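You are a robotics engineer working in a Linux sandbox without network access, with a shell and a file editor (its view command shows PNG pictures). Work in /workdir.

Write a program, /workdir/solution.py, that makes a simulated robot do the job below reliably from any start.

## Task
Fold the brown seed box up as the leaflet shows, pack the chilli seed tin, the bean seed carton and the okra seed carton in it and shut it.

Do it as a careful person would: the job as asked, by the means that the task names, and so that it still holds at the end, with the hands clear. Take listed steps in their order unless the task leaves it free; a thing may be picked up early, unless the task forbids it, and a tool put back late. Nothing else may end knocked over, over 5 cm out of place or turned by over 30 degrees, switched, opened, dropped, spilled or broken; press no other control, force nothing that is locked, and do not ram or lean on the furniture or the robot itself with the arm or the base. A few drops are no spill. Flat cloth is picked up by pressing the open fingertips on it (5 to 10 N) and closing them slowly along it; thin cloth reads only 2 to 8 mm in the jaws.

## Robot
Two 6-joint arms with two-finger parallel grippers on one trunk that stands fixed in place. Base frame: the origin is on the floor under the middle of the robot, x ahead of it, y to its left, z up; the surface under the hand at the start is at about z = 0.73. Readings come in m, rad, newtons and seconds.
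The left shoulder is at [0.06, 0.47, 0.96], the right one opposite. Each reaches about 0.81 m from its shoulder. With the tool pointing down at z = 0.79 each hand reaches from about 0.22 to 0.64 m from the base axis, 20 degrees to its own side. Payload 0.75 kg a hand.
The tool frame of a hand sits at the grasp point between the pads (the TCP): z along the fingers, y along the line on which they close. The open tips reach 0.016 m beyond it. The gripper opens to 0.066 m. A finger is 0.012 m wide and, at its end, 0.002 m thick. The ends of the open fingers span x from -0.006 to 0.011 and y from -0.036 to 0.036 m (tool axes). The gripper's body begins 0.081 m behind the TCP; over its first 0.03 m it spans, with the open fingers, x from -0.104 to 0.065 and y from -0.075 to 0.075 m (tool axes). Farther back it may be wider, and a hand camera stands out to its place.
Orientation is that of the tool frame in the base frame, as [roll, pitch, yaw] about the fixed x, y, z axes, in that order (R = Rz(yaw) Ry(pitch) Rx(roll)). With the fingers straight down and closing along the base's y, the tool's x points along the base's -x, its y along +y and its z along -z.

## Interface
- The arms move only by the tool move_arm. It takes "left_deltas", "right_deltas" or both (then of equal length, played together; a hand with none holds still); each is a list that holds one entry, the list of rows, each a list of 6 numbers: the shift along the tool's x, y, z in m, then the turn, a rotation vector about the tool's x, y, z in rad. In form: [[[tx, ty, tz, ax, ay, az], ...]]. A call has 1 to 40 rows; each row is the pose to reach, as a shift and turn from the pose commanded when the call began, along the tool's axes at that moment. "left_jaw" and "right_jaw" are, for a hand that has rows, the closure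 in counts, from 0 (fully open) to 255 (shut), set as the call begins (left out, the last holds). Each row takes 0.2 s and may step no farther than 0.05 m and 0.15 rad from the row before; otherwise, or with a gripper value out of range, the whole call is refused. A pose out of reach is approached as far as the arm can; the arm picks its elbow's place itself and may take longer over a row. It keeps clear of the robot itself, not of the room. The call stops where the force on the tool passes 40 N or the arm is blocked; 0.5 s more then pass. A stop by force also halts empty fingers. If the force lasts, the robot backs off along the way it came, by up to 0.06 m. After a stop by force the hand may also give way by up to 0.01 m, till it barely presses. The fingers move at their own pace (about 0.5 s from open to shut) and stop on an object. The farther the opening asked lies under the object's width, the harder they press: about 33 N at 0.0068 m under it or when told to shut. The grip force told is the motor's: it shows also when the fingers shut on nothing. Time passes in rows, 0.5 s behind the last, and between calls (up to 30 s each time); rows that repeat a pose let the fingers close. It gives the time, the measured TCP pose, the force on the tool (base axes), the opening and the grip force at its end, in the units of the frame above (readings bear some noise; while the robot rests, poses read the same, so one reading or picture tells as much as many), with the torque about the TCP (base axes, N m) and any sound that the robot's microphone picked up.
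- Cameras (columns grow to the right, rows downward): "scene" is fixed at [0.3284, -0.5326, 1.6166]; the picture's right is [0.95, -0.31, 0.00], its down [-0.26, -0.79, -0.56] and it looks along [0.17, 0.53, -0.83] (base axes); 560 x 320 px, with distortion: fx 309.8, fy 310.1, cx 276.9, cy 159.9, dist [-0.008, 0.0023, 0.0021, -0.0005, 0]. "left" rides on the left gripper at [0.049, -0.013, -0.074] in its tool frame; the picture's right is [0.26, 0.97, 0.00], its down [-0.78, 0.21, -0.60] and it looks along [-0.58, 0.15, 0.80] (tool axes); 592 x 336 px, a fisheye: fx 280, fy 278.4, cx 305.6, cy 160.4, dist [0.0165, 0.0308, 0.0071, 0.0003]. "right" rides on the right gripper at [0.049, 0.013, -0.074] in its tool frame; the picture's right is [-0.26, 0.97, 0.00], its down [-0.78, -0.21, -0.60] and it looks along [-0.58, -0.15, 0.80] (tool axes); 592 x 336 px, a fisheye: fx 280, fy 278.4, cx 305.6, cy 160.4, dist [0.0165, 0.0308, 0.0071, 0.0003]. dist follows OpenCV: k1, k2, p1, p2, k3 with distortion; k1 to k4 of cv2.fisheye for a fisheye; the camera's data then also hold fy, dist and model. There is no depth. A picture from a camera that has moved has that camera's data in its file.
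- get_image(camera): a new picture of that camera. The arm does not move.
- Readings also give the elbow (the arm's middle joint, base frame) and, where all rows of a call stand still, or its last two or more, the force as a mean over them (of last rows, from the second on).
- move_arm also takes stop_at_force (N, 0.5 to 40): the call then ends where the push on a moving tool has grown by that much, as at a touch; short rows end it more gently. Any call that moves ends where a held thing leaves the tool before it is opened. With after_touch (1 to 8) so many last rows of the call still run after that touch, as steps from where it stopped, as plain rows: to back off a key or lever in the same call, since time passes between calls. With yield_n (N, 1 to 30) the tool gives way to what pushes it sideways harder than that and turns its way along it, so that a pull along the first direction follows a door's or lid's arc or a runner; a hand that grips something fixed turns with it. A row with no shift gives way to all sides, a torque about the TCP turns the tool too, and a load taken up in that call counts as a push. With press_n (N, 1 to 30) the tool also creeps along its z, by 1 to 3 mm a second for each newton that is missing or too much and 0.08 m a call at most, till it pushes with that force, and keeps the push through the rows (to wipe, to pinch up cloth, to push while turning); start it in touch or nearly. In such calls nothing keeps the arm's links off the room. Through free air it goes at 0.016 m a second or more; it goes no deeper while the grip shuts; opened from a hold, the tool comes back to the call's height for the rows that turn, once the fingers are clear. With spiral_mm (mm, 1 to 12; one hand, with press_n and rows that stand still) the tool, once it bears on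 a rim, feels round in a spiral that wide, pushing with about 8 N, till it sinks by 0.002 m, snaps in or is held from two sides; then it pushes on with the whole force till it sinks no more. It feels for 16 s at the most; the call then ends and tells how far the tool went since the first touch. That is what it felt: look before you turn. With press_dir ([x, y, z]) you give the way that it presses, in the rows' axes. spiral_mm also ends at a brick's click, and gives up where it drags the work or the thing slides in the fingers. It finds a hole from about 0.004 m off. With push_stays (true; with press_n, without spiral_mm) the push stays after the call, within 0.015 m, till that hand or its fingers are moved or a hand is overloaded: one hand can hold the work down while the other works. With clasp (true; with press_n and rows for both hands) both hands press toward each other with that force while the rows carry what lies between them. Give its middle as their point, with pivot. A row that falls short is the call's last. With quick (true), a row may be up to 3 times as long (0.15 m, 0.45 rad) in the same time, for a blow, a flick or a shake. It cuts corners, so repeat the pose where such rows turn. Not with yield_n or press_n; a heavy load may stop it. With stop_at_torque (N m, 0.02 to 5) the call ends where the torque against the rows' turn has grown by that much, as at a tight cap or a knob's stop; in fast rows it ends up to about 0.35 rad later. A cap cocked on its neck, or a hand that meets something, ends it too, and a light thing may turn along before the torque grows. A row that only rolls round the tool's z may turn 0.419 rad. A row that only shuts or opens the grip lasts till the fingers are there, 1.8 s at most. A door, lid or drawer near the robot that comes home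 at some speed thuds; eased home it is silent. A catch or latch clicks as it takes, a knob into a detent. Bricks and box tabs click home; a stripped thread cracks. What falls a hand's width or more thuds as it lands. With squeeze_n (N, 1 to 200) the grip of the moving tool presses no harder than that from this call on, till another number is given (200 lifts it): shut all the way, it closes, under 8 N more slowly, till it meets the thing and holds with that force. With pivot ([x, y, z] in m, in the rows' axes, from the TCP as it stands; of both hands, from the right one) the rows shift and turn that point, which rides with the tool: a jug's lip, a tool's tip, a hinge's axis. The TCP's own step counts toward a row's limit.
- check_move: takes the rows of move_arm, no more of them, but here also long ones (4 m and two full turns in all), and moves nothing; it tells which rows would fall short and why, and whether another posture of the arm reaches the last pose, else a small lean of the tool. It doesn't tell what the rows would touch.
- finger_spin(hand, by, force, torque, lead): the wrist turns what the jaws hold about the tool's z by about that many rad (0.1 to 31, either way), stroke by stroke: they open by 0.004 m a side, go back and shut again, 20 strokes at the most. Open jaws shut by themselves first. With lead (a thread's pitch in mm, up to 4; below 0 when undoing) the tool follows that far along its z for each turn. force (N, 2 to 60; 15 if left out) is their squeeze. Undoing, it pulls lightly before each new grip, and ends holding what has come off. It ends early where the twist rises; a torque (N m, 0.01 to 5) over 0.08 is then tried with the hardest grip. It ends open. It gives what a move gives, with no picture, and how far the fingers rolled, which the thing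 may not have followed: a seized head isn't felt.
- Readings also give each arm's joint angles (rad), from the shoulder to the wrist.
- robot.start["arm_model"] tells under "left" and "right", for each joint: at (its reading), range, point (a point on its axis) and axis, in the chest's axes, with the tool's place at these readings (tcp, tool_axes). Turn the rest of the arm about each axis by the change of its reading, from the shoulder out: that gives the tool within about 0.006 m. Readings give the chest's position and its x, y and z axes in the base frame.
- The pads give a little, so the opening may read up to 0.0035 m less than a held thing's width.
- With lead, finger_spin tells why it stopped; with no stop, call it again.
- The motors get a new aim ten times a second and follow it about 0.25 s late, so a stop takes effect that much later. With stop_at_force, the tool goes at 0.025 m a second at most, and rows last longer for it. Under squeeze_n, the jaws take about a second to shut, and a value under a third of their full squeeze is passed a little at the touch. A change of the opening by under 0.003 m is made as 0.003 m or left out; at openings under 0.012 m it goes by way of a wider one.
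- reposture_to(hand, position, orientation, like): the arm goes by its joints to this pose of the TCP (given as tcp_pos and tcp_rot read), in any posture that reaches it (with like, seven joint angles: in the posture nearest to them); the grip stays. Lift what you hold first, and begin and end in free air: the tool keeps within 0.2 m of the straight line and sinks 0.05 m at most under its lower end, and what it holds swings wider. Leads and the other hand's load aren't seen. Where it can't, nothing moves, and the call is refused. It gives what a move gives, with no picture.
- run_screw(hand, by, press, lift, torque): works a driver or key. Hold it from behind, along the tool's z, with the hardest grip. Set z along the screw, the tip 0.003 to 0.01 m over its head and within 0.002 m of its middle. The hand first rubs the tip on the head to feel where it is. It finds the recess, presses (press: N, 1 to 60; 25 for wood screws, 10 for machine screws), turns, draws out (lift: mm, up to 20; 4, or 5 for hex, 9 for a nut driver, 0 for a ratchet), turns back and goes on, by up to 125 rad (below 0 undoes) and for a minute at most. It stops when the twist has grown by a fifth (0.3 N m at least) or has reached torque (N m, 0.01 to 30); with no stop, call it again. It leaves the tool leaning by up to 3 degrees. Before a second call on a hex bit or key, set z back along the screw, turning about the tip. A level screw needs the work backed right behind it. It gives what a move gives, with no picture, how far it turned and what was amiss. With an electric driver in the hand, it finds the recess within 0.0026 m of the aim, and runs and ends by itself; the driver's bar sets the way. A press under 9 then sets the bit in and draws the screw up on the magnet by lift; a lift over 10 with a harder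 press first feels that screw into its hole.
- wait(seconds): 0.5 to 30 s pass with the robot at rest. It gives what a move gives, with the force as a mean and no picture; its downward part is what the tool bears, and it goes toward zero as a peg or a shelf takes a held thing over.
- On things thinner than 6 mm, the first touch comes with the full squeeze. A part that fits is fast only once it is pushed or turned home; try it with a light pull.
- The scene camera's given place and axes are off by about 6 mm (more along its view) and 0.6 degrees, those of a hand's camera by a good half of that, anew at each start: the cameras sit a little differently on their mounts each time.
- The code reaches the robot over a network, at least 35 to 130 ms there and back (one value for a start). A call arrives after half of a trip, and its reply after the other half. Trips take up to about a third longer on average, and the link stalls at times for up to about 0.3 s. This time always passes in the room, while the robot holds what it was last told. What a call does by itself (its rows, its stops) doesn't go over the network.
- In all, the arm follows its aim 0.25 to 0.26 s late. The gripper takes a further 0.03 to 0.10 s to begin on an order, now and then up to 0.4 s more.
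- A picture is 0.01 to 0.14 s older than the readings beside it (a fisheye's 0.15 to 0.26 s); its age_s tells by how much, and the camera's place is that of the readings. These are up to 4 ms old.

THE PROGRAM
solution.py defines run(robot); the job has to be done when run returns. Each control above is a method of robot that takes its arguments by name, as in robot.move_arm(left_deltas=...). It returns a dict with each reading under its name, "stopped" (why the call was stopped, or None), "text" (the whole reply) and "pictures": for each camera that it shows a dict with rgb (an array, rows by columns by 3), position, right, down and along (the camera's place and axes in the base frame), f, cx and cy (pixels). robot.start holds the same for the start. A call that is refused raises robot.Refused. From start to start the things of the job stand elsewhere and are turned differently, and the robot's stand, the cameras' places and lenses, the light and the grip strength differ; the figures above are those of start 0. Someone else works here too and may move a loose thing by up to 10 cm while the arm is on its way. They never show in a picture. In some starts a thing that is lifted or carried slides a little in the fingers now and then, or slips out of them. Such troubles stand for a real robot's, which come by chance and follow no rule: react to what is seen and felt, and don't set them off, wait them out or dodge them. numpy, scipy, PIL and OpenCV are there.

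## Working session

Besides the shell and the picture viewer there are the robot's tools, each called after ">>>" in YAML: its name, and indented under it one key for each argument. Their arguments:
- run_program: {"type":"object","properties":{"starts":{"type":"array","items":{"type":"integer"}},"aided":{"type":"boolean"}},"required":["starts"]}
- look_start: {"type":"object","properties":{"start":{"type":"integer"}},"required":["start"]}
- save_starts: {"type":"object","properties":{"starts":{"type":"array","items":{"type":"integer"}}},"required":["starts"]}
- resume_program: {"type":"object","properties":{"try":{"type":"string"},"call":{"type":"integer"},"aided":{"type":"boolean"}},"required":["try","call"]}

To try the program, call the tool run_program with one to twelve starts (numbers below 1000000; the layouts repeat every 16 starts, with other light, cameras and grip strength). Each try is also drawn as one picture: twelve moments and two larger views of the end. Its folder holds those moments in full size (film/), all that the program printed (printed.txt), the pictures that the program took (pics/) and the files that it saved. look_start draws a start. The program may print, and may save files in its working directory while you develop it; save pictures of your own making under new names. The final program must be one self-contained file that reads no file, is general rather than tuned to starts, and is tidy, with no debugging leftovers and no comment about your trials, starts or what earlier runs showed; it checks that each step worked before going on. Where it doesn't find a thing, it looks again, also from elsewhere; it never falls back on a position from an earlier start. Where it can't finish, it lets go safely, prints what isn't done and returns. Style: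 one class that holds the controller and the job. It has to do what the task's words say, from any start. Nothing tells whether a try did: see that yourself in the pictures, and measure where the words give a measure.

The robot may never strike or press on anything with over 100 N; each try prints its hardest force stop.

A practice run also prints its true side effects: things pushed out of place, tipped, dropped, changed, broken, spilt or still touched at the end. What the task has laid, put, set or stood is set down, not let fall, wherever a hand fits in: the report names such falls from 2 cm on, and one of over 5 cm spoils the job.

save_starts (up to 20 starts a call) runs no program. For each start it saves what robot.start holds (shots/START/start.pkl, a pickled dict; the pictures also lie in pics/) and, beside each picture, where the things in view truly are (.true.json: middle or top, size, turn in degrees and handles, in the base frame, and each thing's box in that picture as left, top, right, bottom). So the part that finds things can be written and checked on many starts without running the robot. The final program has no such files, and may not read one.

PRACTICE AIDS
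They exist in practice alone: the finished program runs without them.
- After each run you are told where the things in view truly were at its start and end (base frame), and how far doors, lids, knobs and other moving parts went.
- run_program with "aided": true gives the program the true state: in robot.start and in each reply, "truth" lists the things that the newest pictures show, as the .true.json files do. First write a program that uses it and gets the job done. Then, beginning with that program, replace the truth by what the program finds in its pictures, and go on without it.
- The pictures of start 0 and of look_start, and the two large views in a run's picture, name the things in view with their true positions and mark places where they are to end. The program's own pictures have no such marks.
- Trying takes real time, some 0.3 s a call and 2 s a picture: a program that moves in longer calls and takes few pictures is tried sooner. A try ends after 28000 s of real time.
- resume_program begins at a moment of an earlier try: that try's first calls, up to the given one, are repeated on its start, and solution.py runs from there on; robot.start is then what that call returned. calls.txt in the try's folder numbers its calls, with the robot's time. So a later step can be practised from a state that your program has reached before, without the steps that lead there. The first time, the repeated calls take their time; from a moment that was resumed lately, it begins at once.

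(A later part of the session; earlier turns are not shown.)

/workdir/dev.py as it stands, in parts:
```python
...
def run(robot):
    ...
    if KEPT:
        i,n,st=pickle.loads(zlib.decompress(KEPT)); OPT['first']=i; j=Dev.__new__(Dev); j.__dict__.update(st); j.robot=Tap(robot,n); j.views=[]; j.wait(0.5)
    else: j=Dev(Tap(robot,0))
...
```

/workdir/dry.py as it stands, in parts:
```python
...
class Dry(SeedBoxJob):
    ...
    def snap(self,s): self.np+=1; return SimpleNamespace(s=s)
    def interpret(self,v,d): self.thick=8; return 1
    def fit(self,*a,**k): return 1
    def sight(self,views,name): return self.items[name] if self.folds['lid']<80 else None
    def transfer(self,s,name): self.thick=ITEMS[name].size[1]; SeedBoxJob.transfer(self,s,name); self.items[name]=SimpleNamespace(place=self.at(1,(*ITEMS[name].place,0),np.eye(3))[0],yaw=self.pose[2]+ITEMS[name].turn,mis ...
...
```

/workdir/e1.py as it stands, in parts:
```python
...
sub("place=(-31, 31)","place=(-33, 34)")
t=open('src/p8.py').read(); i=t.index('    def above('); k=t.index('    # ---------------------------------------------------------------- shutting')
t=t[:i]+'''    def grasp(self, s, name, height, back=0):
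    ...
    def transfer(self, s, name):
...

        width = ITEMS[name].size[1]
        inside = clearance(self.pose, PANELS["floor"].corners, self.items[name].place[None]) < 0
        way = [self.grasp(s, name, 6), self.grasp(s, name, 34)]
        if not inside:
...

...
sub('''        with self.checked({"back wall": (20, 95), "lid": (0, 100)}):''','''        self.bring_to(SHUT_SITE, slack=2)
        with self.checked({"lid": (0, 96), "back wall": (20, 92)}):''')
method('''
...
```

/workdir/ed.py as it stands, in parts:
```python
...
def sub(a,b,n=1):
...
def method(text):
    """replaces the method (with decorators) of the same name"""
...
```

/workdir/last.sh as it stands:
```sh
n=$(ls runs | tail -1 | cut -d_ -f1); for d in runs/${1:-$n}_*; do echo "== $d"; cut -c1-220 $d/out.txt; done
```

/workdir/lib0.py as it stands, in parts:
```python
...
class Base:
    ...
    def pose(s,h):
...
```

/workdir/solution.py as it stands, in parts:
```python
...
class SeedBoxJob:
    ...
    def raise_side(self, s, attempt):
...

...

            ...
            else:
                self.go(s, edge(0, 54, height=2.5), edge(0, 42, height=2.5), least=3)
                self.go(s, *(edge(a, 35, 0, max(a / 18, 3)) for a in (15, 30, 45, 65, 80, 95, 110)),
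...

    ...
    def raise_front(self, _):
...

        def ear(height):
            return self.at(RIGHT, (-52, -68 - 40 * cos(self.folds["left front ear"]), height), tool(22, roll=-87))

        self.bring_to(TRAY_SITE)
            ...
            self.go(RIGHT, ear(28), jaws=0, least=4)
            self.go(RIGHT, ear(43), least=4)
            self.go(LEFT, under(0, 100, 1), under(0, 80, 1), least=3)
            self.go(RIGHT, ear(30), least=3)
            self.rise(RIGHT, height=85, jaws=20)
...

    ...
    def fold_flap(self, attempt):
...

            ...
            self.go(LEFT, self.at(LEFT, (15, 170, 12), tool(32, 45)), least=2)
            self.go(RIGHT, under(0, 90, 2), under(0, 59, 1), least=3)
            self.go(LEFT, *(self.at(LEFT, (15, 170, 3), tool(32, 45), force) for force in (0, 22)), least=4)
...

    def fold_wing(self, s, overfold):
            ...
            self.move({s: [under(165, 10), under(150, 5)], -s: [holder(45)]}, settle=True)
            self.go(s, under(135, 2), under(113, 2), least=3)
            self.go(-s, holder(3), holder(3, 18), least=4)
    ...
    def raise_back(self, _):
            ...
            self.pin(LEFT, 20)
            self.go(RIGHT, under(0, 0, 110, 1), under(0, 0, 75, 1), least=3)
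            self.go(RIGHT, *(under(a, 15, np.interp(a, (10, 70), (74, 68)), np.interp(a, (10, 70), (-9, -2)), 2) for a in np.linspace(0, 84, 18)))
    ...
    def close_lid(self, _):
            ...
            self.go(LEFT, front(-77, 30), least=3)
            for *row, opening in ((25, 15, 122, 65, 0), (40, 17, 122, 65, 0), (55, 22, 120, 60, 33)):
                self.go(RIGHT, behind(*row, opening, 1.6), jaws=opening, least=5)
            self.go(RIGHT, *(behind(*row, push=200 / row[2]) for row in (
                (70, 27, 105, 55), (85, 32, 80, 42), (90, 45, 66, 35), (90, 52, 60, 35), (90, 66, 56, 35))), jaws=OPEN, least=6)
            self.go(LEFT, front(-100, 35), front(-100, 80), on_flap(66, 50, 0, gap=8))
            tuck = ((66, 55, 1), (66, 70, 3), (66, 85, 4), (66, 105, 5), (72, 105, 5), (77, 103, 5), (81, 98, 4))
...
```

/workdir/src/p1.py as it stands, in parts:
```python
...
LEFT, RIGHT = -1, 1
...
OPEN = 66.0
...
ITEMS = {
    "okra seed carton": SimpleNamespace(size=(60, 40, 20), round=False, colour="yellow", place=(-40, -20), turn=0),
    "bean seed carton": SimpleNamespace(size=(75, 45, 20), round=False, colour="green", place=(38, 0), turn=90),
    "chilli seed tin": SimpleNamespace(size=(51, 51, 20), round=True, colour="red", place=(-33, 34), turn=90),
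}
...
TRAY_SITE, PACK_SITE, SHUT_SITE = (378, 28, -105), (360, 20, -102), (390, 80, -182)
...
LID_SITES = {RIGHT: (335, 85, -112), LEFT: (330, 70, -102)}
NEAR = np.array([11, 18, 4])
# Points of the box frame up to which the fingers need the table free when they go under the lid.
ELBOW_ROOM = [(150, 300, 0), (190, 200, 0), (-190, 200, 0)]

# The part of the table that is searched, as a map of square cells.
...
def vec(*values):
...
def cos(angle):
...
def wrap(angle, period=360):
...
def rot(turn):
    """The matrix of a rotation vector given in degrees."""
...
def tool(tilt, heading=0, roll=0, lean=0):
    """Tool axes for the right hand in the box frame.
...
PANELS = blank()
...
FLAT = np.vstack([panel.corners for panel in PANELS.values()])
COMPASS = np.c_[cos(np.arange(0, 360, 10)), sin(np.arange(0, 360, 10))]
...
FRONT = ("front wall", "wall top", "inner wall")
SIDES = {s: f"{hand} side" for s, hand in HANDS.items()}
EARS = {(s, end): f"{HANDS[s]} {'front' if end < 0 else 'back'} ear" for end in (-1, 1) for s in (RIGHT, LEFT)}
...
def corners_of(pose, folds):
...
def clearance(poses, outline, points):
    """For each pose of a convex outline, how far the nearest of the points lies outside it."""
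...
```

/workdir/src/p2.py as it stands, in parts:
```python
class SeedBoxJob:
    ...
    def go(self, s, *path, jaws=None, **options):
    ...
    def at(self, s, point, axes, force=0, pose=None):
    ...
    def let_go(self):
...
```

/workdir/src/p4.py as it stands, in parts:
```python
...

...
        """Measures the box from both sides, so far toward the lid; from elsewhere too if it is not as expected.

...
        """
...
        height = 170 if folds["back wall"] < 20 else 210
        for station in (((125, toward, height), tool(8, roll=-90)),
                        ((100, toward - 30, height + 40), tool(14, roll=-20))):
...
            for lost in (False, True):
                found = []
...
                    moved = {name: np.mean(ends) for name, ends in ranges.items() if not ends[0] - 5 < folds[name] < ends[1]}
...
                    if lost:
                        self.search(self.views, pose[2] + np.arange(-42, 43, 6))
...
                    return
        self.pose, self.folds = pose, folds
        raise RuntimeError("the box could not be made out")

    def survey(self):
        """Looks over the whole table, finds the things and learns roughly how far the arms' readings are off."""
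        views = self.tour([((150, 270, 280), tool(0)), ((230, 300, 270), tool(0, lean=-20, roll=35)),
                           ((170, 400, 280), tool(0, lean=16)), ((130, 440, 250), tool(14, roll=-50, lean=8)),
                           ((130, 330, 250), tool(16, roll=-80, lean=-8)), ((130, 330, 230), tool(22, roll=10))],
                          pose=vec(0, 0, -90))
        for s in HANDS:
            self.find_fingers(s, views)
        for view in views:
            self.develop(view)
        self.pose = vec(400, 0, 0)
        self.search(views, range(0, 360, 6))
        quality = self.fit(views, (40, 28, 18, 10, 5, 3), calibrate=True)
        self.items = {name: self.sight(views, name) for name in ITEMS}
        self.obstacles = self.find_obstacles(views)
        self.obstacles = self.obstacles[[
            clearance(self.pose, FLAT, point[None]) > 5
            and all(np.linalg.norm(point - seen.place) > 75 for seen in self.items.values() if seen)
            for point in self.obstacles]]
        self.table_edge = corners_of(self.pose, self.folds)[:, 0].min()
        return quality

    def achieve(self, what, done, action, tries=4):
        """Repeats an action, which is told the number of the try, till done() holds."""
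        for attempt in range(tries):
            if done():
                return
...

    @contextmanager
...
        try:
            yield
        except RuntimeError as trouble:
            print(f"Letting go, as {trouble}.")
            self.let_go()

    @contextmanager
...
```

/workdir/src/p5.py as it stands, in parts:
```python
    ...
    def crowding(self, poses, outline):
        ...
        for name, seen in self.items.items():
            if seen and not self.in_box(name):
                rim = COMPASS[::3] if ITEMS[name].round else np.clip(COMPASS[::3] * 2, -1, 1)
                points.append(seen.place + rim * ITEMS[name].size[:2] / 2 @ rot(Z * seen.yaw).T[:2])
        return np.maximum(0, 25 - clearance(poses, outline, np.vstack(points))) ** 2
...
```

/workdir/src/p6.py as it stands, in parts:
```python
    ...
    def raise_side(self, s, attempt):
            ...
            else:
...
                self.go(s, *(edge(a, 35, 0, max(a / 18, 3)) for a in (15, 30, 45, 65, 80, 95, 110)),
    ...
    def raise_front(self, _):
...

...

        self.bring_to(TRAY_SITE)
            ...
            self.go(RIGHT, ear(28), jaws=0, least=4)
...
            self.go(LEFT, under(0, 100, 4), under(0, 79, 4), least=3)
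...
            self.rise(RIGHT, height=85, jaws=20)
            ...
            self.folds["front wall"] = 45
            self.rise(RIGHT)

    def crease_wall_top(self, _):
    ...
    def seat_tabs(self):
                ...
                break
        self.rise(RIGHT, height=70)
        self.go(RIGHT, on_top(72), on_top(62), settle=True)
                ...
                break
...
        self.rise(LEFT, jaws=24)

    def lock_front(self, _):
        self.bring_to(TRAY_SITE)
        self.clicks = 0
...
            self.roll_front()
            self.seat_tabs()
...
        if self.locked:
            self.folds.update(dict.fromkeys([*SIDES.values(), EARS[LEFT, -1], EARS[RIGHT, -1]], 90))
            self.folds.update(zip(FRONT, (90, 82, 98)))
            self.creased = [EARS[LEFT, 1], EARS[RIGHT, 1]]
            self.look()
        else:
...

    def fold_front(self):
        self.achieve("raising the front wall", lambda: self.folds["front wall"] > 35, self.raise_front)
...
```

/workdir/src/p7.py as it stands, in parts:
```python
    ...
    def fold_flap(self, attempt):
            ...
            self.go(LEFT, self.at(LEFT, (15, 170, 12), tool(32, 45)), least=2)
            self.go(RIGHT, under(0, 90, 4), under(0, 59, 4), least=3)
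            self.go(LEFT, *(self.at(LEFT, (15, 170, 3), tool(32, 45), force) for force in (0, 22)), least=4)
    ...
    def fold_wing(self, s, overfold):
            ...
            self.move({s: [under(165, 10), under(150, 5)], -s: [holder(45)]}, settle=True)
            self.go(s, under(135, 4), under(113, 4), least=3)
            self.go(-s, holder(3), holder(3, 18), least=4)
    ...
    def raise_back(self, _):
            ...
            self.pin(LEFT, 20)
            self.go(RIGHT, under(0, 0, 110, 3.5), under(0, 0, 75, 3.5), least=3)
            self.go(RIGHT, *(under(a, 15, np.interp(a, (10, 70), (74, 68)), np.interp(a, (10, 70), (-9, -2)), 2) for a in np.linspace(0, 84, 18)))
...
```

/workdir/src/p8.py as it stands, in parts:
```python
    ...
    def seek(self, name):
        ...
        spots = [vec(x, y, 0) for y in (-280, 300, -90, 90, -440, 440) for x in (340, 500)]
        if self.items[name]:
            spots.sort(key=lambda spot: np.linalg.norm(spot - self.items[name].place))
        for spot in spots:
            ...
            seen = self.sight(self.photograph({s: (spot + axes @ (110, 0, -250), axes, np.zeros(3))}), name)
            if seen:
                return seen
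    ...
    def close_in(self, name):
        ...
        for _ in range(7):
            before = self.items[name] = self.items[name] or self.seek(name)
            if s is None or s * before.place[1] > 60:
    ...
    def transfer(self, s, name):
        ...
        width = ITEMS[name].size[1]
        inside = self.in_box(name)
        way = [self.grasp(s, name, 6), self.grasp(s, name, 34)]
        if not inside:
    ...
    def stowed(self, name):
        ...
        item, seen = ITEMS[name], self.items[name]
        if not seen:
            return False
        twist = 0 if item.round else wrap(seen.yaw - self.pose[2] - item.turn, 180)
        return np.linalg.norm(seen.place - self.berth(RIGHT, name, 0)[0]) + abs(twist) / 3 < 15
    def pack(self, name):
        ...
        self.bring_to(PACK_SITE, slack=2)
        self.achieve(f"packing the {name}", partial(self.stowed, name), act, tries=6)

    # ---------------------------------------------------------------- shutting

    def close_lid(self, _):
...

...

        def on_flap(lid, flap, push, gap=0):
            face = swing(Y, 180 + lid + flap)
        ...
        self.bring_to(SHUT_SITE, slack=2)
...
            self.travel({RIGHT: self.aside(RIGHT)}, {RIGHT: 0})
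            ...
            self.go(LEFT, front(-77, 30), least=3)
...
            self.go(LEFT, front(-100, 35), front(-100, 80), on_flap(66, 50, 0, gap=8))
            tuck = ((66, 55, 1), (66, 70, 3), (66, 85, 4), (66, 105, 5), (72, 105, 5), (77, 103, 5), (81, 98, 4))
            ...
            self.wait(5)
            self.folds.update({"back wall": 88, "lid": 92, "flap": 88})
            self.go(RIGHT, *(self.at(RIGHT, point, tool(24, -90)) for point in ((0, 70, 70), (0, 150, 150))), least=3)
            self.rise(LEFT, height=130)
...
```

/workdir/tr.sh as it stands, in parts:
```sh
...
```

```bash
cd /workdir && python3 - <<'E'
from ed import *
method('''
    def look(self, *outcomes, toward=0):
        """Measures the box from both sides, so far toward the lid; from elsewhere too if it is not as expected.

        Each outcome gives the ranges in which hinges may now stand. The one that shows best is taken.
        """
        pose, folds, self.views = self.pose, self.folds, []
        frame = vec(min(pose[0], 450 - toward), np.clip(pose[1], -40, 100), np.clip(wrap(pose[2] + 90), -14, 14) - 90)
        height = 170 if folds["back wall"] < 20 else 210
        for station in (((125, toward, height), tool(8, roll=-90)),
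                        ((100, toward - 30, height + 40), tool(14, roll=-20))):
            self.views += self.tour([station], frame)
            for lost in (False, True):
                found = []
                for ranges in outcomes or [{}]:
                    moved = {name: np.mean(ends) for name, ends in ranges.items() if not ends[0] < folds[name] < ends[1]}
                    self.pose, self.folds = pose, {**folds, **moved}
                    if lost:
                        self.search(self.views, pose[2] + np.arange(-42, 43, 6))
                    found.append((self.interpret(self.views, ranges), self.pose, self.folds))
                quality, self.pose, self.folds = max(found, key=lambda result: result[0])
                if quality > 0.55:
                    return
        self.pose, self.folds = pose, folds
        raise RuntimeError("the box could not be made out")
''')
method('''
    @contextmanager
    def checked(self, *outcomes, toward=0):
        """Like guarded, and the box is measured afterward."""
        with self.guarded():
            yield
        self.look(*outcomes, toward=toward)
''')
sub('''    @contextmanager
    def checked(''','''    @contextmanager
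    def guarded(self):
        """Frames a handling: the hands let go if it miscarries."""
        try:
            yield
        except RuntimeError as trouble:
            print(f"Letting go, as {trouble}.")
            self.let_go()

    @contextmanager
    def checked(''')
sub('if not ends[0] < folds[name] < ends[1]','if not ends[0] - 5 < folds[name] < ends[1]')
method('''
    def lock_front(self, _):
        self.bring_to(TRAY_SITE)
        self.clicks = 0
        with self.guarded():
            self.roll_front()
            self.seat_tabs()
        self.locked = self.clicks > 0
        if self.locked:
            self.folds.update(dict.fromkeys([*SIDES.values(), EARS[LEFT, -1], EARS[RIGHT, -1]], 90))
            self.folds.update(zip(FRONT, (90, 82, 98)))
            self.creased = [EARS[LEFT, 1], EARS[RIGHT, 1]]
            self.look()
        else:
            self.look(*(dict(zip(FRONT, ((38, 66), (40, 66), inner))) for inner in ((0, 30), (30, 86))))
''')
sub('''        self.folds.update(zip(FRONT, (90, 82, 98)))
        self.rise(RIGHT, height=70)''','''        self.rise(RIGHT, height=70)''')
sub('''        self.rise(RIGHT)
        self.rise(LEFT, jaws=24)''','''        self.withdraw(RIGHT, 0)
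        self.rise(LEFT, jaws=24)''')
# raise_front
sub('''        def ear(height):
            return self.at(RIGHT, (-52, -68 - 40 * cos(self.folds["left front ear"]), height), tool(22, roll=-87))
''','''        def ear(height, tipped=0):
            point, turn = vec(-143, -68 - 40 * cos(self.folds["left front ear"]), height), rot(Y * tipped)
            return self.at(RIGHT, 91 * X + turn @ point, turn @ tool(22, roll=-87))
''')
sub('self.go(RIGHT, ear(43), least=4)','self.go(RIGHT, ear(28, 7), least=4)')
sub('under(0, 100, 1), under(0, 80, 1)','under(0, 100, 4), under(0, 79, 4)')
sub('self.go(RIGHT, ear(30), least=3)','self.go(RIGHT, ear(28, 1), least=3)')
sub('under(0, 90, 2), under(0, 59, 1)','under(0, 90, 4), under(0, 59, 4)')
sub('under(135, 2), under(113, 2)','under(135, 4), under(113, 4)')
sub('under(0, 0, 110, 1), under(0, 0, 75, 1)','under(0, 0, 110, 3.5), under(0, 0, 75, 3.5)')
sub('''self.go(s, edge(0, 54, height=2.5), edge(0, 42, height=2.5), least=3)''','''gap = min(self.folds[name] / 2.2, 5)
                self.go(s, edge(0, 54, height=gap), edge(0, 42, height=gap), least=3)''')
# close_lid
sub('''            for *row, opening in ((25, 15, 122, 65, 0), (40, 17, 122, 65, 0), (55, 22, 120, 60, 33)):
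                self.go(RIGHT, behind(*row, opening, 1.6), jaws=opening, least=5)
            self.go(RIGHT, *(behind(*row, push=200 / row[2]) for row in (
                (70, 27, 105, 55), (85, 32, 80, 42), (90, 45, 66, 35), (90, 52, 60, 35), (90, 66, 56, 35))), jaws=OPEN, least=6)
''','''            raising = ((25, 15, 122, 65), (40, 17, 118, 65), (55, 20, 95, 62), (66, 20, 58, 60), (76, 18, 20, 60),
                       (84, 0, -7, 60), (90, 0, -10, 60))
            self.go(RIGHT, *(behind(*row, 0, 200 / (48 + row[2])) for row in raising), least=5)
            for opening in (22, 44, OPEN):
                self.go(RIGHT, on_wall(60, opening), jaws=opening, least=2)
            self.go(RIGHT, on_wall(50), on_wall(42), behind(90, 66, 56, 35, push=3.6), least=6)
''')
sub('''        def on_flap(''','''        def on_wall(tilt, opening=OPEN):
            return self.finger(RIGHT, vec(0, 73, 38), tool(tilt, -90), opening, -5 * Y)

        def on_flap(''')
sub('''        with self.checked({"lid": (0, 96), "back wall": (20, 92)}):''','''        with self.checked({"back wall": (88, 88), "flap": (88, 88), "lid": (60, 96)},
                          {"back wall": (26, 50), "lid": (10, 30)},
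                          {"back wall": (40, 54), "lid": (30, 54), "flap": (44, 76)}):''')
E
sed -i "s/if self.folds\['inner wall'\]>80: self.clicks=2/if any(f.name=='seat_tabs' for f in traceback.extract_stack()): self.clicks=2; self.folds.update(zip(FRONT,(90,82,98)))/; s/def interpret(self,v,d): self.thick=8; return 1/def interpret(self,v,d): self.thick=8; return 1/" dry.py
python3 dry.py 0 | tail -22; ls runs/072_start320; python3 mk.py keep=runs/072_start320/keep11.pkl
```

```text
   slid [389.22  44.35 227.24] goal [ 385.   45. -108.] clear [14. 25.] 14.0
   slid [385.  45. 252.] goal [ 385.   45. -108.] clear [25. 25.] 25.0
laying the blank out t=64 n=22 pics=16 [385.  45. 252.]
folding the sides t=247 n=78 pics=30 [ 378.   28. -105.]
folding the ears t=385 n=122 pics=38 [ 378.   28. -105.]
folding the front wall t=429 n=137 pics=40 [ 378.   28. -105.]
locking the inner wall t=520 n=167 pics=44 [ 378.   28. -105.]
    float_lid:1206 l:far580
folding the flap and the wings t=705 n=218 pics=56 [ 330.   70. -102.]
folding the back wall t=771 n=236 pics=60 [ 360.   20. -102.]
packing the okra seed carton t=799 n=247 pics=64 [ 360.   20. -102.]
packing the bean seed carton t=829 n=258 pics=68 [ 360.   20. -102.]
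packing the chilli seed tin t=855 n=269 pics=72 [ 360.   20. -102.]
    close_lid:1412 l:dummy:z
    close_lid:1413 l:dummy:z
    close_lid:1416 r:cam:f r:cam:l r:dummy:f r:dummy:l r:dummy:lw r:mount:f r:mount:l r:rail:f r:rail:l r:wrist:f r:wrist:l
    close_lid:1418 r:cam:l r:dummy:l r:dummy:lw r:mount:l r:rail:l r:wrist:f r:wrist:l
    close_lid:1418 r:cam:l r:dummy:l r:dummy:lw r:mount:l r:rail:l r:wrist:f r:wrist:l
    close_lid:1418 r:cam:l r:dummy:l r:dummy:lw r:mount:l r:rail:l r:wrist:f r:wrist:l
    close_lid:1419 r:dummy:lw r:mount:l r:rail:l r:wrist:f r:wrist:l
    close_lid:1422 r:mount:l
shutting the box t=944 n=294 pics=76 [ 390.   80. -182.]
calls.txt
film
film.png
keep0.pkl
keep1.pkl
keep10.pkl
keep11.pkl
keep2.pkl
keep3.pkl
keep4.pkl
keep5.pkl
keep6.pkl
keep7.pkl
keep8.pkl
keep9.pkl
log.pkl
out.txt
pics
printed.txt
solution.py
trace.txt
resume runs/072_start320 call 403
```

>>> resume_program:
  try: "runs/072_start320"
  call: 403
  aided: true

```text
start 320: the program ran to its end; ended at 1252 s after 99 calls; force stops 4, the hardest at 53 N; side effects: none; picture: runs/073_start320/film.png
truly, at the start (base frame, m): brown seed box middle [0.479, 0.034, 0.731], turned 168.0 degrees; brown seed box inside top [0.479, 0.033, 0.733], turned 168.0 degrees; bean seed carton middle [0.403, -0.334, 0.74], turned -70.0 degrees; okra seed carton middle [0.498, -0.309, 0.74], turned -76.0 degrees; brown seed box lid flap middle [0.422, -0.232, 0.731], turned to -0.0 degrees (shut 90.0, open 0.0); brown seed box lid middle [0.44, -0.148, 0.731], turned to -0.0 degrees (shut 90.0, open 0.0); brown seed box left lid wing middle [0.542, -0.173, 0.731], turned to 0.0 degrees (shut 90.0, open 0.0); brown seed box right side middle [0.366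, 0.059, 0.731], turned to 0.0 degrees (shut 90.0, open 0.0); brown seed box right lid wing middle [0.337, -0.128, 0.731], turned to 0.0 degrees (shut 90.0, open 0.0); brown seed box right front ear middle [0.387, 0.154, 0.731], turned to -0.0 degrees (shut 90.0, open 0.0); brown seed box back wall middle [0.459, -0.059, 0.731], turned to -0.0 degrees (shut 90.0, open 0.0); brown seed box right back ear middle [0.346, -0.034, 0.731], turned to 0.0 degrees (shut 90.0, open 0.0); brown seed box front wall middle [0.499, 0.128, 0.731], turned to -0.0 degrees (shut 90.0, open 0.0); brown seed box left back ear middle [0.572, -0.083, 0.731], turned to 0.0 degrees (shut 90.0, open 0.0); brown seed box wall top middle [0.505, 0.155, 0.731], turned to -0.0 degrees (shut 90.0, open 0.0); brown seed box inner wall middle [0.511, 0.181, 0.731], turned to 0.0 degrees (shut 90.0, open 0.0)
truly, at the end (base frame, m): brown seed box middle [0.423, 0.133, 0.731], turned 166.0 degrees; chilli seed tin middle [0.436, 0.169, 0.743], turned 103.0 degrees; brown seed box inside top [0.423, 0.131, 0.733], turned 166.0 degrees; bean seed carton middle [0.386, 0.168, 0.743], turned -104.0 degrees; okra seed carton middle [0.492, 0.16, 0.743], turned 166.0 degrees; brown seed box lid flap middle [0.388, -0.011, 0.906], turned to 52.4 degrees (shut 90.0, open 0.0); brown seed box lid middle [0.392, 0.006, 0.828], turned to 18.3 degrees (shut 90.0, open 0.0); brown seed box right lid wing middle [0.312, 0.042, 0.838], turned to 90.6 degrees (shut 90.0, open 0.0); brown seed box left lid wing middle [0.481, 0.0, 0.838], turned to 88.7 degrees (shut 90.0, open 0.0); brown seed box wall top middle [0.44, 0.2, 0.78], turned to 79.3 degrees (shut 90.0, open 0.0); brown seed box inner wall middle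 [0.439, 0.196, 0.757], turned to 99.7 degrees (shut 90.0, open 0.0); brown seed box front wall middle [0.44, 0.203, 0.756], turned to 89.5 degrees (shut 90.0, open 0.0); brown seed box back wall middle [0.403, 0.048, 0.749], turned to 47.8 degrees (shut 90.0, open 0.0); brown seed box right back ear middle [0.344, 0.08, 0.756], turned to 86.1 degrees (shut 90.0, open 0.0); brown seed box left back ear middle [0.47, 0.05, 0.756], turned to 86.3 degrees (shut 90.0, open 0.0); brown seed box left side middle [0.513, 0.111, 0.756], turned to 89.5 degrees (shut 90.0, open 0.0)
truly, parts that move: brown seed box lid flap turns from 90 (shut) to 0 (open) degrees: -0 at the start, -0 to 92.3 on the way, 52.4 at the end; brown seed box lid turns from 90 (shut) to 0 (open) degrees: -0 at the start, -0.1 to 40.3 on the way, 18.3 at the end; brown seed box left lid wing turns from 90 (shut) to 0 (open) degrees: 0 at the start, 0 to 156.1 on the way, 88.7 at the end; brown seed box right side turns from 90 (shut) to 0 (open) degrees: 0 at the start, 0 to 148.8 on the way, 89.2 at the end; brown seed box right lid wing turns from 90 (shut) to 0 (open) degrees: 0 at the start, 0 to 157.4 on the way, 90.6 at the end; brown seed box right front ear turns from 90 (shut) to 0 (open) degrees: -0 at the start, -30.1 to 148.4 on the way, 89.6 at the end; brown seed box back wall turns from 90 (shut) to 0 (open) degrees: -0 at the start, -2.4 to 91.6 on the way, 47.8 at the end; brown seed box right back ear turns from 90 (shut) to 0 (open) degrees: 0 at the start, -30.7 to 147.3 on the way, 86.1 at the end
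```

```bash
cd /workdir && sh last.sh; sh tr.sh 073 412
```

```text
== runs/073_start320
STEP 11 shutting the box #404 t=975
  look0 q0.81 #413 [ 392.5   79.1 -182.3] err [-3.5  0.1 -0.3] fw=90(90) wt=82(79) iw=98(100) bw=29(29) l=18(17) f=48(52) ls=90 lfe=90 lbe=85(85) lw=89(89) rs=90 rfe=90(90) rbe=84(85) rw=90(91)
Letting go, as a move was cut short: stopped in row 14 (right hand): the force on the tool passed its limit at 40 N (the readings are from after the stop); the commanded pose is now the measured one.
  look1 q0.63 #427 [ 393.1   77.6 -192.9] err [-1.9  0.6  0.1] bw=87(46)! l=90(18)! f=87(52)!
  look2 q0.82 #427 [ 392.5   76.8 -193. ] err [-2.5 -0.2 -0. ] bw=46(46) l=19(18) f=51(52)
  look3 q0.63 #427 [ 392.6   76.3 -193.1] err [-2.4 -0.7 -0.1] bw=42(46) l=28(18)! f=45(52)!
  look4 q0.96 #436 [ 417.1  154.9 -191.1] err [-3.9 -1.1 -0.1] l=19(18) f=51(52) lbe=88(86) rbe=88
Letting go, as a move was cut short: stopped in row 18 (right hand): the force on the tool passed its limit at 40 N (the readings are from after the stop); the commanded pose is now the measured one.
  look5 q0.61 #449 [ 421.1  140.4 -189.9] err [-2.9 -1.6  1.1] bw=88(48)! l=88(18)! f=88(52)!
  look6 q0.86 #449 [ 420.9  142.1 -190.6] err [-3.1  0.1  0.4] bw=49(48) l=17(18) f=53(52)
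  look7 q0.77 #449 [ 421.   143.1 -190.6] err [-3.   1.1  0.4] l=20(18)
  look8 q0.85 #458 [ 429.7   -2.2 -179.1] err [-2.3 -0.2 -0.1]
  look9 q0.24 #479 [ 428.1   27.3 -183.4] err [ -5.9 -56.7   1.6] bw=87 l=68(18)! f=88(52)!
  look10 q0.30 #479 [ 427.7   27.5 -183.4] err [ -6.3 -56.5   1.6] bw=43 l=19(18) f=88(52)!
  look11 q0.34 #479 [ 427.5   27.7 -183.5] err [ -6.5 -56.3   1.5] l=42(18)! f=55(52) lw=84(89)
  look12 q0.61 #479 [ 430.9   73.5 -184.3] err [ -3.1 -10.5   0.7] bw=87 l=87(18)! f=88(52)! lw=89(89)
  look13 q0.86 #479 [ 431.1   82.9 -184.5] err [-2.9 -1.1  0.5] bw=49 l=18(18) f=87(52)!
  look14 q0.82 #479 [ 431.3   85.6 -184.9] err [-2.7  1.6  0.1] bw=45 l=25(18)! f=46(52)!
  look15 q0.70 #488 [ 414.   156.1 -191. ] err [-4.  -2.9 -0. ] bw=50(46) l=18(18) f=87(52)!
Letting go, as a move was cut short: stopped in row 18 (right hand): the force on the tool passed its limit at 40 N (the readings are from after the stop); the commanded pose is now the measured one.
  look16 q0.62 #501 [ 420.5  132.2 -193. ] err [-2.5 -0.8  1. ] bw=86(48)! l=90(18)! f=87(52)! rbe=90(86)
  look17 q0.77 #501 [ 420.2  132.2 -193.4] err [-2.8 -0.8  0.6] bw=47(48) l=20(18) f=87(52)! rw=86(91)
  look18 q0.86 #501 [ 420.1  133.2 -193.5] err [-2.9  0.2  0.5] l=22(18) f=50(52)
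Gave up, as shutting the lid did not work. Not done: shutting the box.
END 502 1251.9 fw=90 wt=79 iw=100 bw=48 l=18 f=52 ls=90 lfe=90 lbe=86 lw=89 rs=89 rfe=90 rbe=86 rw=91
#414 close_lid | r 21,329,202 e 1,-1,2 F -11,-8,1 w0 | box -3,-0,0 t0 
#415 close_lid | l 0,-101,88 e 0,-1,-2 F -2,1,4 w66 | r 0,290,126 e 0,0,-4 F -2,-1,5 w0 | box -3,-0,0 t0 
#416 close_lid | l -0,-90,30 e -0,-0,-0 F 6,-4,6 w66 | r 1,250,58 e 1,0,-1 F 7,3,7 w0 | box -3,-0,0 t0 
#417 close_lid | l -0,-78,29 e -0,-1,-1 F 7,-5,6 w66 | box -4,1,0 t0 
#418 close_lid | r 0,70,49 e 0,-4,12 F 8,16,12 w0 | box -4,-1,0 t0 bw=90 l=20 lbe=90 rbe=90
#419 close_lid | r -2,71,47 e -2,3,-0 F 0,12,-7 w21 | box -5,-3,0 t3 
#420 close_lid | r -6,64,64 e -6,2,7 F 0,15,-3 w44 | box -7,-3,0 t14 lbe=97 rbe=97
#421 close_lid | r -5,56,80 e -5,-1,13 F 1,11,-1 w66 | box -7,-2,0 t27 lbe=99 rbe=99
#422 close_lid | r -16,43,99 e -16,-5,45 F -5,-5,1 w66 | box -17,-11,2 t35 l=22 lbe=96 rbe=96
#427 sight okra pic2 [458. 110.] 346 q0.78 err [1. 4.] -1
#428 grip_wall | l -9,-68,97 e 2,-0,-2 F 12,-8,2 w32 | r -41,326,201 e 1,0,1 F -9,-11,1 w0 | box -2,-1,0 t0 
#429 grip_wall | l -1,-67,23 e 2,1,-2 F 1,0,4 w32 | box -2,-1,0 t0 
#430 grip_wall | l -1,-67,23 e 2,1,-2 F -2,1,6 w8 | box -3,1,0 t0 lbe=87
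#431 drag | l 0,-68,26 e 3,0,-3 F -15,8,-8 w8 | box -2,0,0 t0 
#432 drag | l -7,-153,27 e 1,3,2 F -4,4,11 w8 | box -10,-84,2 t0 bw=44
#433 withdraw | l -11,-69,100 e 0,-1,0 F 0,0,-6 w30 | box -2,4,0 t0 
#437 close_lid | r -22,407,199 e -0,-1,-1 F -9,-9,1 w0 | box -4,-2,0 t0 
#438 close_lid | l 1,-100,87 e 1,-0,-3 F -1,0,4 w66 | r 2,291,127 e 2,1,-3 F -1,-2,5 w0 | box -4,-2,0 t0 
#439 close_lid | l -0,-90,29 e -0,-0,-1 F 9,-2,6 w66 | r 0,251,58 e 0,1,-1 F 4,5,8 w0 | box -4,-2,0 t0 
#440 close_lid | l -0,-78,29 e -0,-1,-1 F 6,-3,5 w66 | box -3,0,0 t0 
#441 close_lid | r 2,70,49 e 2,-4,12 F 6,18,11 w0 | box -4,-2,0 t0 bw=90 l=20 lbe=90 rbe=90
#442 close_lid | r -1,69,46 e -1,2,-1 F -1,11,-6 w22 | box -5,-6,1 t3 
#443 close_lid | r -6,63,63 e -6,1,6 F 0,14,-2 w44 | box -6,-6,1 t14 lbe=93 rbe=93
#444 close_lid | r -3,53,81 e -3,-3,14 F 0,11,-0 w66 | box -5,-4,1 t27 
#445 close_lid | r -24,43,100 e -24,-5,45 F -7,-12,2 w66 | box -9,-13,2 t35 l=22 lbe=105 rbe=105
#449 sight okra pic6 [489. 179.] 351 q0.75 err [1. 6.] 2
#450 grip_wall | l -10,-67,99 e 0,1,-1 F 9,-4,3 w32 | r -13,396,201 e -1,-1,1 F -10,-10,1 w0 | box -3,-1,-0 t0 lbe=87
#451 grip_wall | l -2,-68,24 e 1,0,-1 F -1,1,5 w32 | box -3,-1,-0 t0 
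#452 grip_wall | l -1,-67,24 e 2,1,-1 F -5,1,5 w8 | box -2,2,-0 t0 
#453 drag | l -1,-68,27 e 2,0,-2 F -11,5,-9 w8 | box -2,1,-0 t0 
#454 drag | l -23,72,24 e 2,2,-1 F 16,-12,2 w8 | box -38,140,12 t0 bw=46
#455 withdraw | l -10,-68,98 e 1,-0,-1 F -0,0,-6 w30 | box -2,2,0 t0 
#459 close_lid | r 73,247,200 e -1,0,-0 F -11,-7,0 w0 | box -2,-0,0 t0 
#460 close_lid | l 1,-100,90 e 1,-0,0 F -10,7,-7 w66 | r -1,290,128 e -1,0,-2 F -3,-1,4 w0 | box -2,-0,0 t0 
#461 close_lid | l 0,-90,29 e 0,-0,-1 F 7,-6,6 w66 | r 0,249,57 e 0,-0,-2 F 9,1,6 w0 | box -2,-0,0 t0 
#462 close_lid | l 1,-78,29 e 1,-1,-1 F 8,-8,5 w66 | box -2,2,0 t0 
#463 close_lid | r -1,71,48 e -1,-4,11 F 11,13,14 w0 | box -4,-0,0 t0 bw=90 lbe=90 rbe=90
#464 close_lid | r -2,70,49 e -2,3,2 F 1,10,-6 w22 | box -5,-2,0 t4 
#465 close_lid | r -5,65,64 e -5,3,7 F 0,12,-3 w44 | box -6,-3,0 t15 lbe=93 rbe=93
#466 close_lid | r -5,56,78 e -5,-0,11 F 2,10,-1 w66 | box -6,-2,0 t26 l=20
#467 close_lid | r -21,72,55 e -21,24,1 F 10,29,10 w64 | box -21,-16,1 t10 l=24 lbe=117 rbe=117
#468 close_lid | l 1,-77,103 e 1,-1,-0 F 0,-0,-6 w66 | box -5,-81,-5 t0 bw=60 l=20 lbe=88 rbe=87
#470 close_lid | l 4,-60,56 e 4,5,1 F -2,1,4 w66 | r 7,46,36 e 7,-0,-9 F 10,9,3 w66 | box -5,-85,-6 t0 bw=64
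#471 close_lid | l 1,-58,91 e 1,-0,1 F 10,-10,1 w66 | box -5,-85,-6 t0 
#472 close_lid | l 11,-67,34 e 11,-9,-19 F 0,0,3 w66 | r 1,41,44 e 1,-5,2 F 11,9,3 w66 | box -6,-86,-6 t0 bw=67
#474 close_lid | r -1,150,151 e -1,0,1 F -11,-8,-4 w66 | box -6,-86,-6 t0 bw=48 l=18
#479 sight okra pic10 [496. 120.] 355 q0.40 err [-1. -1.] 0
#480 grip_wall | l -10,-68,98 e 1,-0,-2 F -2,2,4 w32 | r 45,337,202 e -0,-1,2 F -10,-8,-0 w0 | box -3,-1,-1 t0 
#481 grip_wall | l -1,-67,24 e 2,1,-1 F -2,1,4 w32 | box -3,-1,-1 t0 
#482 grip_wall | l -1,-67,23 e 2,1,-2 F 2,-2,6 w8 | box -3,2,-1 t0 
#483 drag | l 1,-68,26 e 4,-0,-3 F -5,3,-7 w8 | box 0,-0,-1 t1 bw=46
#484 drag | l 13,-143,23 e 1,-0,-2 F -5,5,8 w8 | box 19,-75,-7 t0 
#485 withdraw | l -12,-69,99 e -1,-1,-1 F 0,1,-7 w30 | box -3,0,0 t0 
#489 close_lid | r -25,408,200 e -0,-1,-0 F -9,-10,0 w0 | box -3,-4,0 t0 
#490 close_lid | l 2,-101,87 e 2,-1,-3 F -2,0,4 w66 | r 1,291,127 e 1,1,-3 F -2,-1,4 w0 | box -3,-4,0 t0 
#491 close_lid | l 1,-89,29 e 1,1,-1 F 9,-1,5 w66 | r 1,250,57 e 1,1,-2 F 4,6,7 w0 | box -3,-4,0 t0 
#492 close_lid | l 0,-78,29 e 0,-1,-1 F 10,-2,6 w66 | box -3,-0,0 t0 
#493 close_lid | r 2,70,49 e 2,-5,12 F 6,18,10 w0 | box -4,-2,0 t0 bw=90 lbe=90 rbe=90
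#494 close_lid | r -3,69,46 e -3,1,-1 F -1,13,-6 w21 | box -4,-6,1 t3 
#495 close_lid | r -5,62,65 e -5,-0,8 F 0,13,-2 w44 | box -5,-6,1 t15 lbe=94 rbe=94
#496 close_lid | r -3,53,82 e -3,-4,15 F -1,10,-0 w66 | box -4,-4,1 t28 
#497 close_lid | r -26,42,102 e -26,-6,47 F -7,-13,3 w66 | box -7,-11,1 t36 l=22 lbe=110 rbe=110
#501 sight okra pic14 [491. 164.] 347 q0.78 err [-1.  4.] 1
```

```bash
cd /workdir && python3 - <<'E'
from ed import *
t=open('src/p8.py').read()
a=t.index('            raising = (('); b=t.index('            self.go(LEFT, front(-100, 35)')
t=t[:a]+'''            raising = ((25, 15, 122, 65), (40, 17, 118, 65), (55, 20, 95, 62), (66, 20, 58, 60), (76, 18, 20, 60),
                       (88, 18, 4, 60))
            self.go(RIGHT, *(behind(*row, 0, 200 / (48 + row[2])) for row in raising), least=5, hold=10)
            self.go(RIGHT, *(behind(*row, 0) for row in ((76, 18, 20, 60), (60, 18, 45, 60), (40, 18, 45, 60))), least=4)
            self.go(RIGHT, behind(40, 18, 62, 60), jaws=OPEN, least=4, settle=True)
            closing = ((47, 18, 52, 60), (60, 18, 53, 63), (75, 20, 55, 65), (90, 30, 57, 64), (90, 42, 57, 54),
                       (90, 54, 57, 44), (90, 66, 56, 35))
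            self.go(RIGHT, *(behind(*row, push=(row[0] + row[1] - 65) / 25) for row in closing), least=5)
'''+t[b:]
a=t.index('        def on_wall'); b=t.index('        def on_flap'); t=t[:a]+t[b:]
open('src/p8.py','w').write(t)
sub('''            self.folds.update({"back wall": 88, "lid": 92, "flap": 88})
''','')
sub('''act, tries=6)
''','''act, tries=6)
        del self.items[name]
''')
sub('if seen and not self.in_box(name):','if seen:')
sub('''        inside = self.in_box(name)
''','''        inside = clearance(self.pose, PANELS["floor"].corners, self.items[name].place[None]) < 0
''')
method('''    def in_box(self, name): DELETE''')
E
sed -i "s/def interpret(self,v,d): self.thick=8; return 1/def interpret(self,v,d): self.thick=8; self.folds['lid']+=14*(self.folds['lid']==78); return 1/; s/return self.items\[name\] if self.folds/return self.items.get(name,1) if self.folds/" dry.py
python3 dry.py 0 | tail -9;  python3 mk.py keep=runs/072_start320/keep11.pkl; sed -i 's/j.views=\[\]; j.wait(0.5)/j.views=[]; j.wait(0.5); j.items={n:j.items[n] for n in list(ITEMS)[max(0,i-8):]}/' dev.py;  python3 mk.py keep=runs/072_start320/keep11.pkl
```

```text
    close_lid:1407 l:dummy:z
    close_lid:1408 l:dummy:z
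    close_lid:1411 r:cam:f r:cam:l r:dummy:f r:dummy:l r:dummy:lw r:mount:f r:mount:l r:rail:f r:rail:l r:wrist:f r:wrist:l
    close_lid:1412 r:cam:f r:cam:l r:dummy:f r:dummy:l r:dummy:lw r:mount:f r:mount:l r:rail:f r:rail:l r:wrist:f r:wrist:l
    close_lid:1413 r:cam:f r:cam:l r:mount:f r:mount:l r:rail:f
    close_lid:1416 r:cam:f r:cam:l r:dummy:f r:dummy:l r:dummy:lw r:mount:f r:mount:l r:rail:f r:rail:l r:wrist:f r:wrist:l
    close_lid:1419 r:mount:l
    close_lid:1425 r:mount:f
shutting the box t=950 n=293 pics=76 [ 390.   80. -182.]
resume runs/072_start320 call 403
resume runs/072_start320 call 403
```

>>> resume_program:
  try: "runs/072_start320"
  call: 403
  aided: true

```text
start 320: the program ran to its end; ended at 1071 s after 29 calls; force stops 0; side effects: none; picture: runs/074_start320/film.png
truly, at the start (base frame, m): brown seed box middle [0.479, 0.034, 0.731], turned 168.0 degrees; brown seed box inside top [0.479, 0.033, 0.733], turned 168.0 degrees; bean seed carton middle [0.403, -0.334, 0.74], turned -70.0 degrees; okra seed carton middle [0.498, -0.309, 0.74], turned -76.0 degrees; brown seed box lid flap middle [0.422, -0.232, 0.731], turned to -0.0 degrees (shut 90.0, open 0.0); brown seed box lid middle [0.44, -0.148, 0.731], turned to -0.0 degrees (shut 90.0, open 0.0); brown seed box left lid wing middle [0.542, -0.173, 0.731], turned to 0.0 degrees (shut 90.0, open 0.0); brown seed box right side middle [0.366, 0.059, 0.731], turned to 0.0 degrees (shut 90.0, open 0.0); brown seed box right lid wing middle [0.337, -0.128, 0.731], turned to 0.0 degrees (shut 90.0, open 0.0); brown seed box right front ear middle [0.387, 0.154, 0.731], turned to -0.0 degrees (shut 90.0, open 0.0); brown seed box back wall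 middle [0.459, -0.059, 0.731], turned to -0.0 degrees (shut 90.0, open 0.0); brown seed box right back ear middle [0.346, -0.034, 0.731], turned to 0.0 degrees (shut 90.0, open 0.0); brown seed box front wall middle [0.499, 0.128, 0.731], turned to -0.0 degrees (shut 90.0, open 0.0); brown seed box left back ear middle [0.572, -0.083, 0.731], turned to 0.0 degrees (shut 90.0, open 0.0); brown seed box wall top middle [0.505, 0.155, 0.731], turned to -0.0 degrees (shut 90.0, open 0.0); brown seed box inner wall middle [0.511, 0.181, 0.731], turned to 0.0 degrees (shut 90.0, open 0.0)
truly, at the end (base frame, m): brown seed box wall top middle [0.398, 0.149, 0.78], turned to 81.1 degrees (shut 90.0, open 0.0); brown seed box back wall middle [0.393, 0.008, 0.756], turned to 87.4 degrees (shut 90.0, open 0.0); brown seed box front wall middle [0.398, 0.153, 0.756], turned to 89.6 degrees (shut 90.0, open 0.0); brown seed box inner wall middle [0.398, 0.146, 0.757], turned to 99.3 degrees (shut 90.0, open 0.0); brown seed box lid flap middle [0.398, 0.142, 0.756], turned to 84.1 degrees (shut 90.0, open 0.0); brown seed box lid middle [0.395, 0.074, 0.778], turned to 94.0 degrees (shut 90.0, open 0.0); brown seed box left side middle [0.487, 0.078, 0.756], turned to 90.1 degrees (shut 90.0, open 0.0); brown seed box right side middle [0.304, 0.084, 0.756], turned to 89.8 degrees (shut 90.0, open 0.0)
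truly, parts that move: brown seed box lid flap turns from 90 (shut) to 0 (open) degrees: -0 at the start, -0 to 91.7 on the way, 84.1 at the end; brown seed box lid turns from 90 (shut) to 0 (open) degrees: -0 at the start, -0 to 94 on the way, 94 at the end; brown seed box left lid wing turns from 90 (shut) to 0 (open) degrees: 0 at the start, 0 to 88.8 on the way, 88.6 at the end; brown seed box right side turns from 90 (shut) to 0 (open) degrees: 0 at the start, 0 to 89.8 on the way, 89.8 at the end; brown seed box right lid wing turns from 90 (shut) to 0 (open) degrees: 0 at the start, 0 to 90.9 on the way, 89.6 at the end; brown seed box right front ear turns from 90 (shut) to 0 (open) degrees: -0 at the start, -0 to -0 on the way, -0 at the end; brown seed box back wall turns from 90 (shut) to 0 (open) degrees: -0 at the start, -0 to 90.5 on the way, 87.4 at the end; brown seed box right back ear turns from 90 (shut) to 0 (open) degrees: 0 at the start, 0 to 90.1 on the way, 89.4 at the end
```

```bash
cd /workdir && sh last.sh | head -12; sh tr.sh 074 416 440
```

```text
== runs/074_start320
STEP 11 shutting the box #404 t=975
  look0 q0.80 #413 [ 393.2   79.3 -182. ] err [-2.8  0.3 -0. ] fw=90(90) wt=82(80) iw=98(99) bw=28(29) l=19(17) f=49(52) ls=90 lfe=90 lbe=85(85) lw=89(89) rs=90(90) rfe=90 rbe=84(85) rw=90(91)
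  look1 q0.80 #432 [ 392.6   81.8 -181.8] err [-3.4  0.8  0.2] bw=89(87) l=89(94)! f=88(84) lbe=84(89)! rbe=83(89)!
  look2 q0.40 #432 [ 392.    80.7 -182. ] err [-4.  -0.3 -0. ] bw=46(87)! l=22(94)! f=53(84)! lbe=84(89)! rbe=85(89)
  look3 q0.30 #432 [ 391.9   81.  -182.1] err [-4.1 -0.  -0.1] bw=47(87)! l=40(94)! f=55(84)! lbe=84(89)! rbe=84(89)!
The box is folded, packed and shut.
END 432 1070.9 fw=90 wt=81 iw=99 bw=87 l=94 f=84 ls=90 lbe=89 lw=89 rs=90 rbe=89 rw=90
#416 close_lid | l -0,-90,30 e -0,0,-0 F 6,-4,5 w66 | r 1,251,58 e 1,1,-1 F 7,4,7 w0 | box -3,0,0 t0 
#417 close_lid | l -0,-78,29 e -0,-1,-1 F 7,-5,5 w66 | box -3,1,0 t0 
#418 close_lid | r 1,73,54 e 1,-2,3 F 5,9,6 w0 | box -3,2,0 t0 bw=89 l=23 lbe=90 rbe=90
#419 close_lid | r -1,134,68 e -1,-1,0 F -1,-3,4 w0 | box -3,2,0 t0 bw=41 l=18 lbe=86 rbe=86
#420 close_lid | r -0,160,53 e -0,0,-0 F -2,-2,4 w66 | box -3,2,0 t0 
#421 close_lid | r -0,49,54 e -0,1,-1 F 8,12,5 w66 | box -3,2,0 t0 bw=90 l=66 lbe=90 rbe=90
#422 close_lid | l -2,-76,104 e -2,1,1 F -3,0,-6 w66 | box -3,2,0 t0 
#424 close_lid | l 2,-63,55 e 2,2,-0 F 0,-2,4 w66 | r 1,46,42 e 1,1,-2 F 7,14,7 w66 | box -3,2,0 t0 bw=87 l=86 f=91
#425 close_lid | l -0,-58,91 e -0,-0,1 F 10,-7,2 w66 | box -3,1,0 t0 
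#426 close_lid | l 3,-59,48 e 3,-1,-5 F -3,3,10 w66 | r 1,42,43 e 1,-3,2 F 8,11,3 w66 | box -3,-1,0 t0 l=94 f=85
#428 close_lid | r 0,150,151 e 0,-0,1 F -10,-11,-3 w66 | box -3,-2,0 t0 
#432 sight okra pic2 none
#432 sight bean pic2 none
#432 sight chil pic2 none
```

```bash
cd /workdir && python3 - <<'E'
from ed import *
method('''
    def survey(self):
        """Looks over the whole table, finds the things and learns roughly how far the arms' readings are off."""
        stations = [((150, 270, 280), tool(0)), ((230, 300, 270), tool(0, lean=-20, roll=35)),
                    ((170, 400, 280), tool(0, lean=16)), ((130, 440, 250), tool(14, roll=-50, lean=8)),
                    ((130, 330, 250), tool(16, roll=-80, lean=-8)), ((130, 330, 230), tool(22, roll=10))]
        for shift in (vec(0, 0, 0), vec(20, 20, -50)):
            views = self.tour([(point + shift, axes) for point, axes in stations], AHEAD)
            for s, arm in self.arms.items():
                arm.errors = np.zeros(18)
                self.find_fingers(s, views)
            for view in views:
                self.develop(view)
            self.pose = vec(400, 0, 0)
            self.search(views, range(0, 360, 6))
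            if self.fit(views, (40, 28, 18, 10, 5, 3), calibrate=True) > 0.6:
                break
        else:
            raise RuntimeError("the blank could not be made out")
        self.table_edge = corners_of(self.pose, self.folds)[:, 0].min()
        self.items = {name: self.sight(views, name) or self.seek(name) for name in ITEMS}
        points = self.find_obstacles(views)
        self.obstacles = points[[
            clearance(self.pose, FLAT, point[None]) > 5
            and all(np.linalg.norm(point - seen.place) > 75 for seen in self.items.values()) for point in points]]
''')
sub('pose=vec(0, 0, -90)','pose=AHEAD',0)
sub('''NEAR = np.array([11, 18, 4])
''','''NEAR = np.array([11, 18, 4])
# A box frame that stands on the robot itself, with y straight ahead.
AHEAD = (0, 0, -90)
''')
sub('''        if self.items[name]:
            spots.sort''','''        if name in self.items:
            spots.sort''')
sub('before = self.items[name] = self.items[name] or self.seek(name)','before = self.items[name]')
sub('''        if not seen:
            return False
''','')
sub('''            if seen:
                rim = COMPASS[::3] if ITEMS[name].round else np.clip(COMPASS[::3] * 2, -1, 1)
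                points.append(''','''            rim = COMPASS[::3] if ITEMS[name].round else np.clip(COMPASS[::3] * 2, -1, 1)
            points.append(''')
E
cat > last.sh <<'E'
n=$(ls runs | tail -1 | cut -d_ -f1); for d in runs/${1:-$n}_*; do echo "== $d"; awk '/^STEP/{printf "S%s%s ",$2,$(NF-1);next} /^  look/{if(!/!/ && substr($2,2)+0>=0.7)next} /click/{next} {print "\n" $0}' $d/out.txt | sed 's/ (the readings are.*//; s/; the commanded pose.*//; s/a move was cut short: //; s/the force on the tool passed its limit at//' | grep -v '^$' | cut -c1-170; done
E
python3 mk.py
```

```text
(no output)
```

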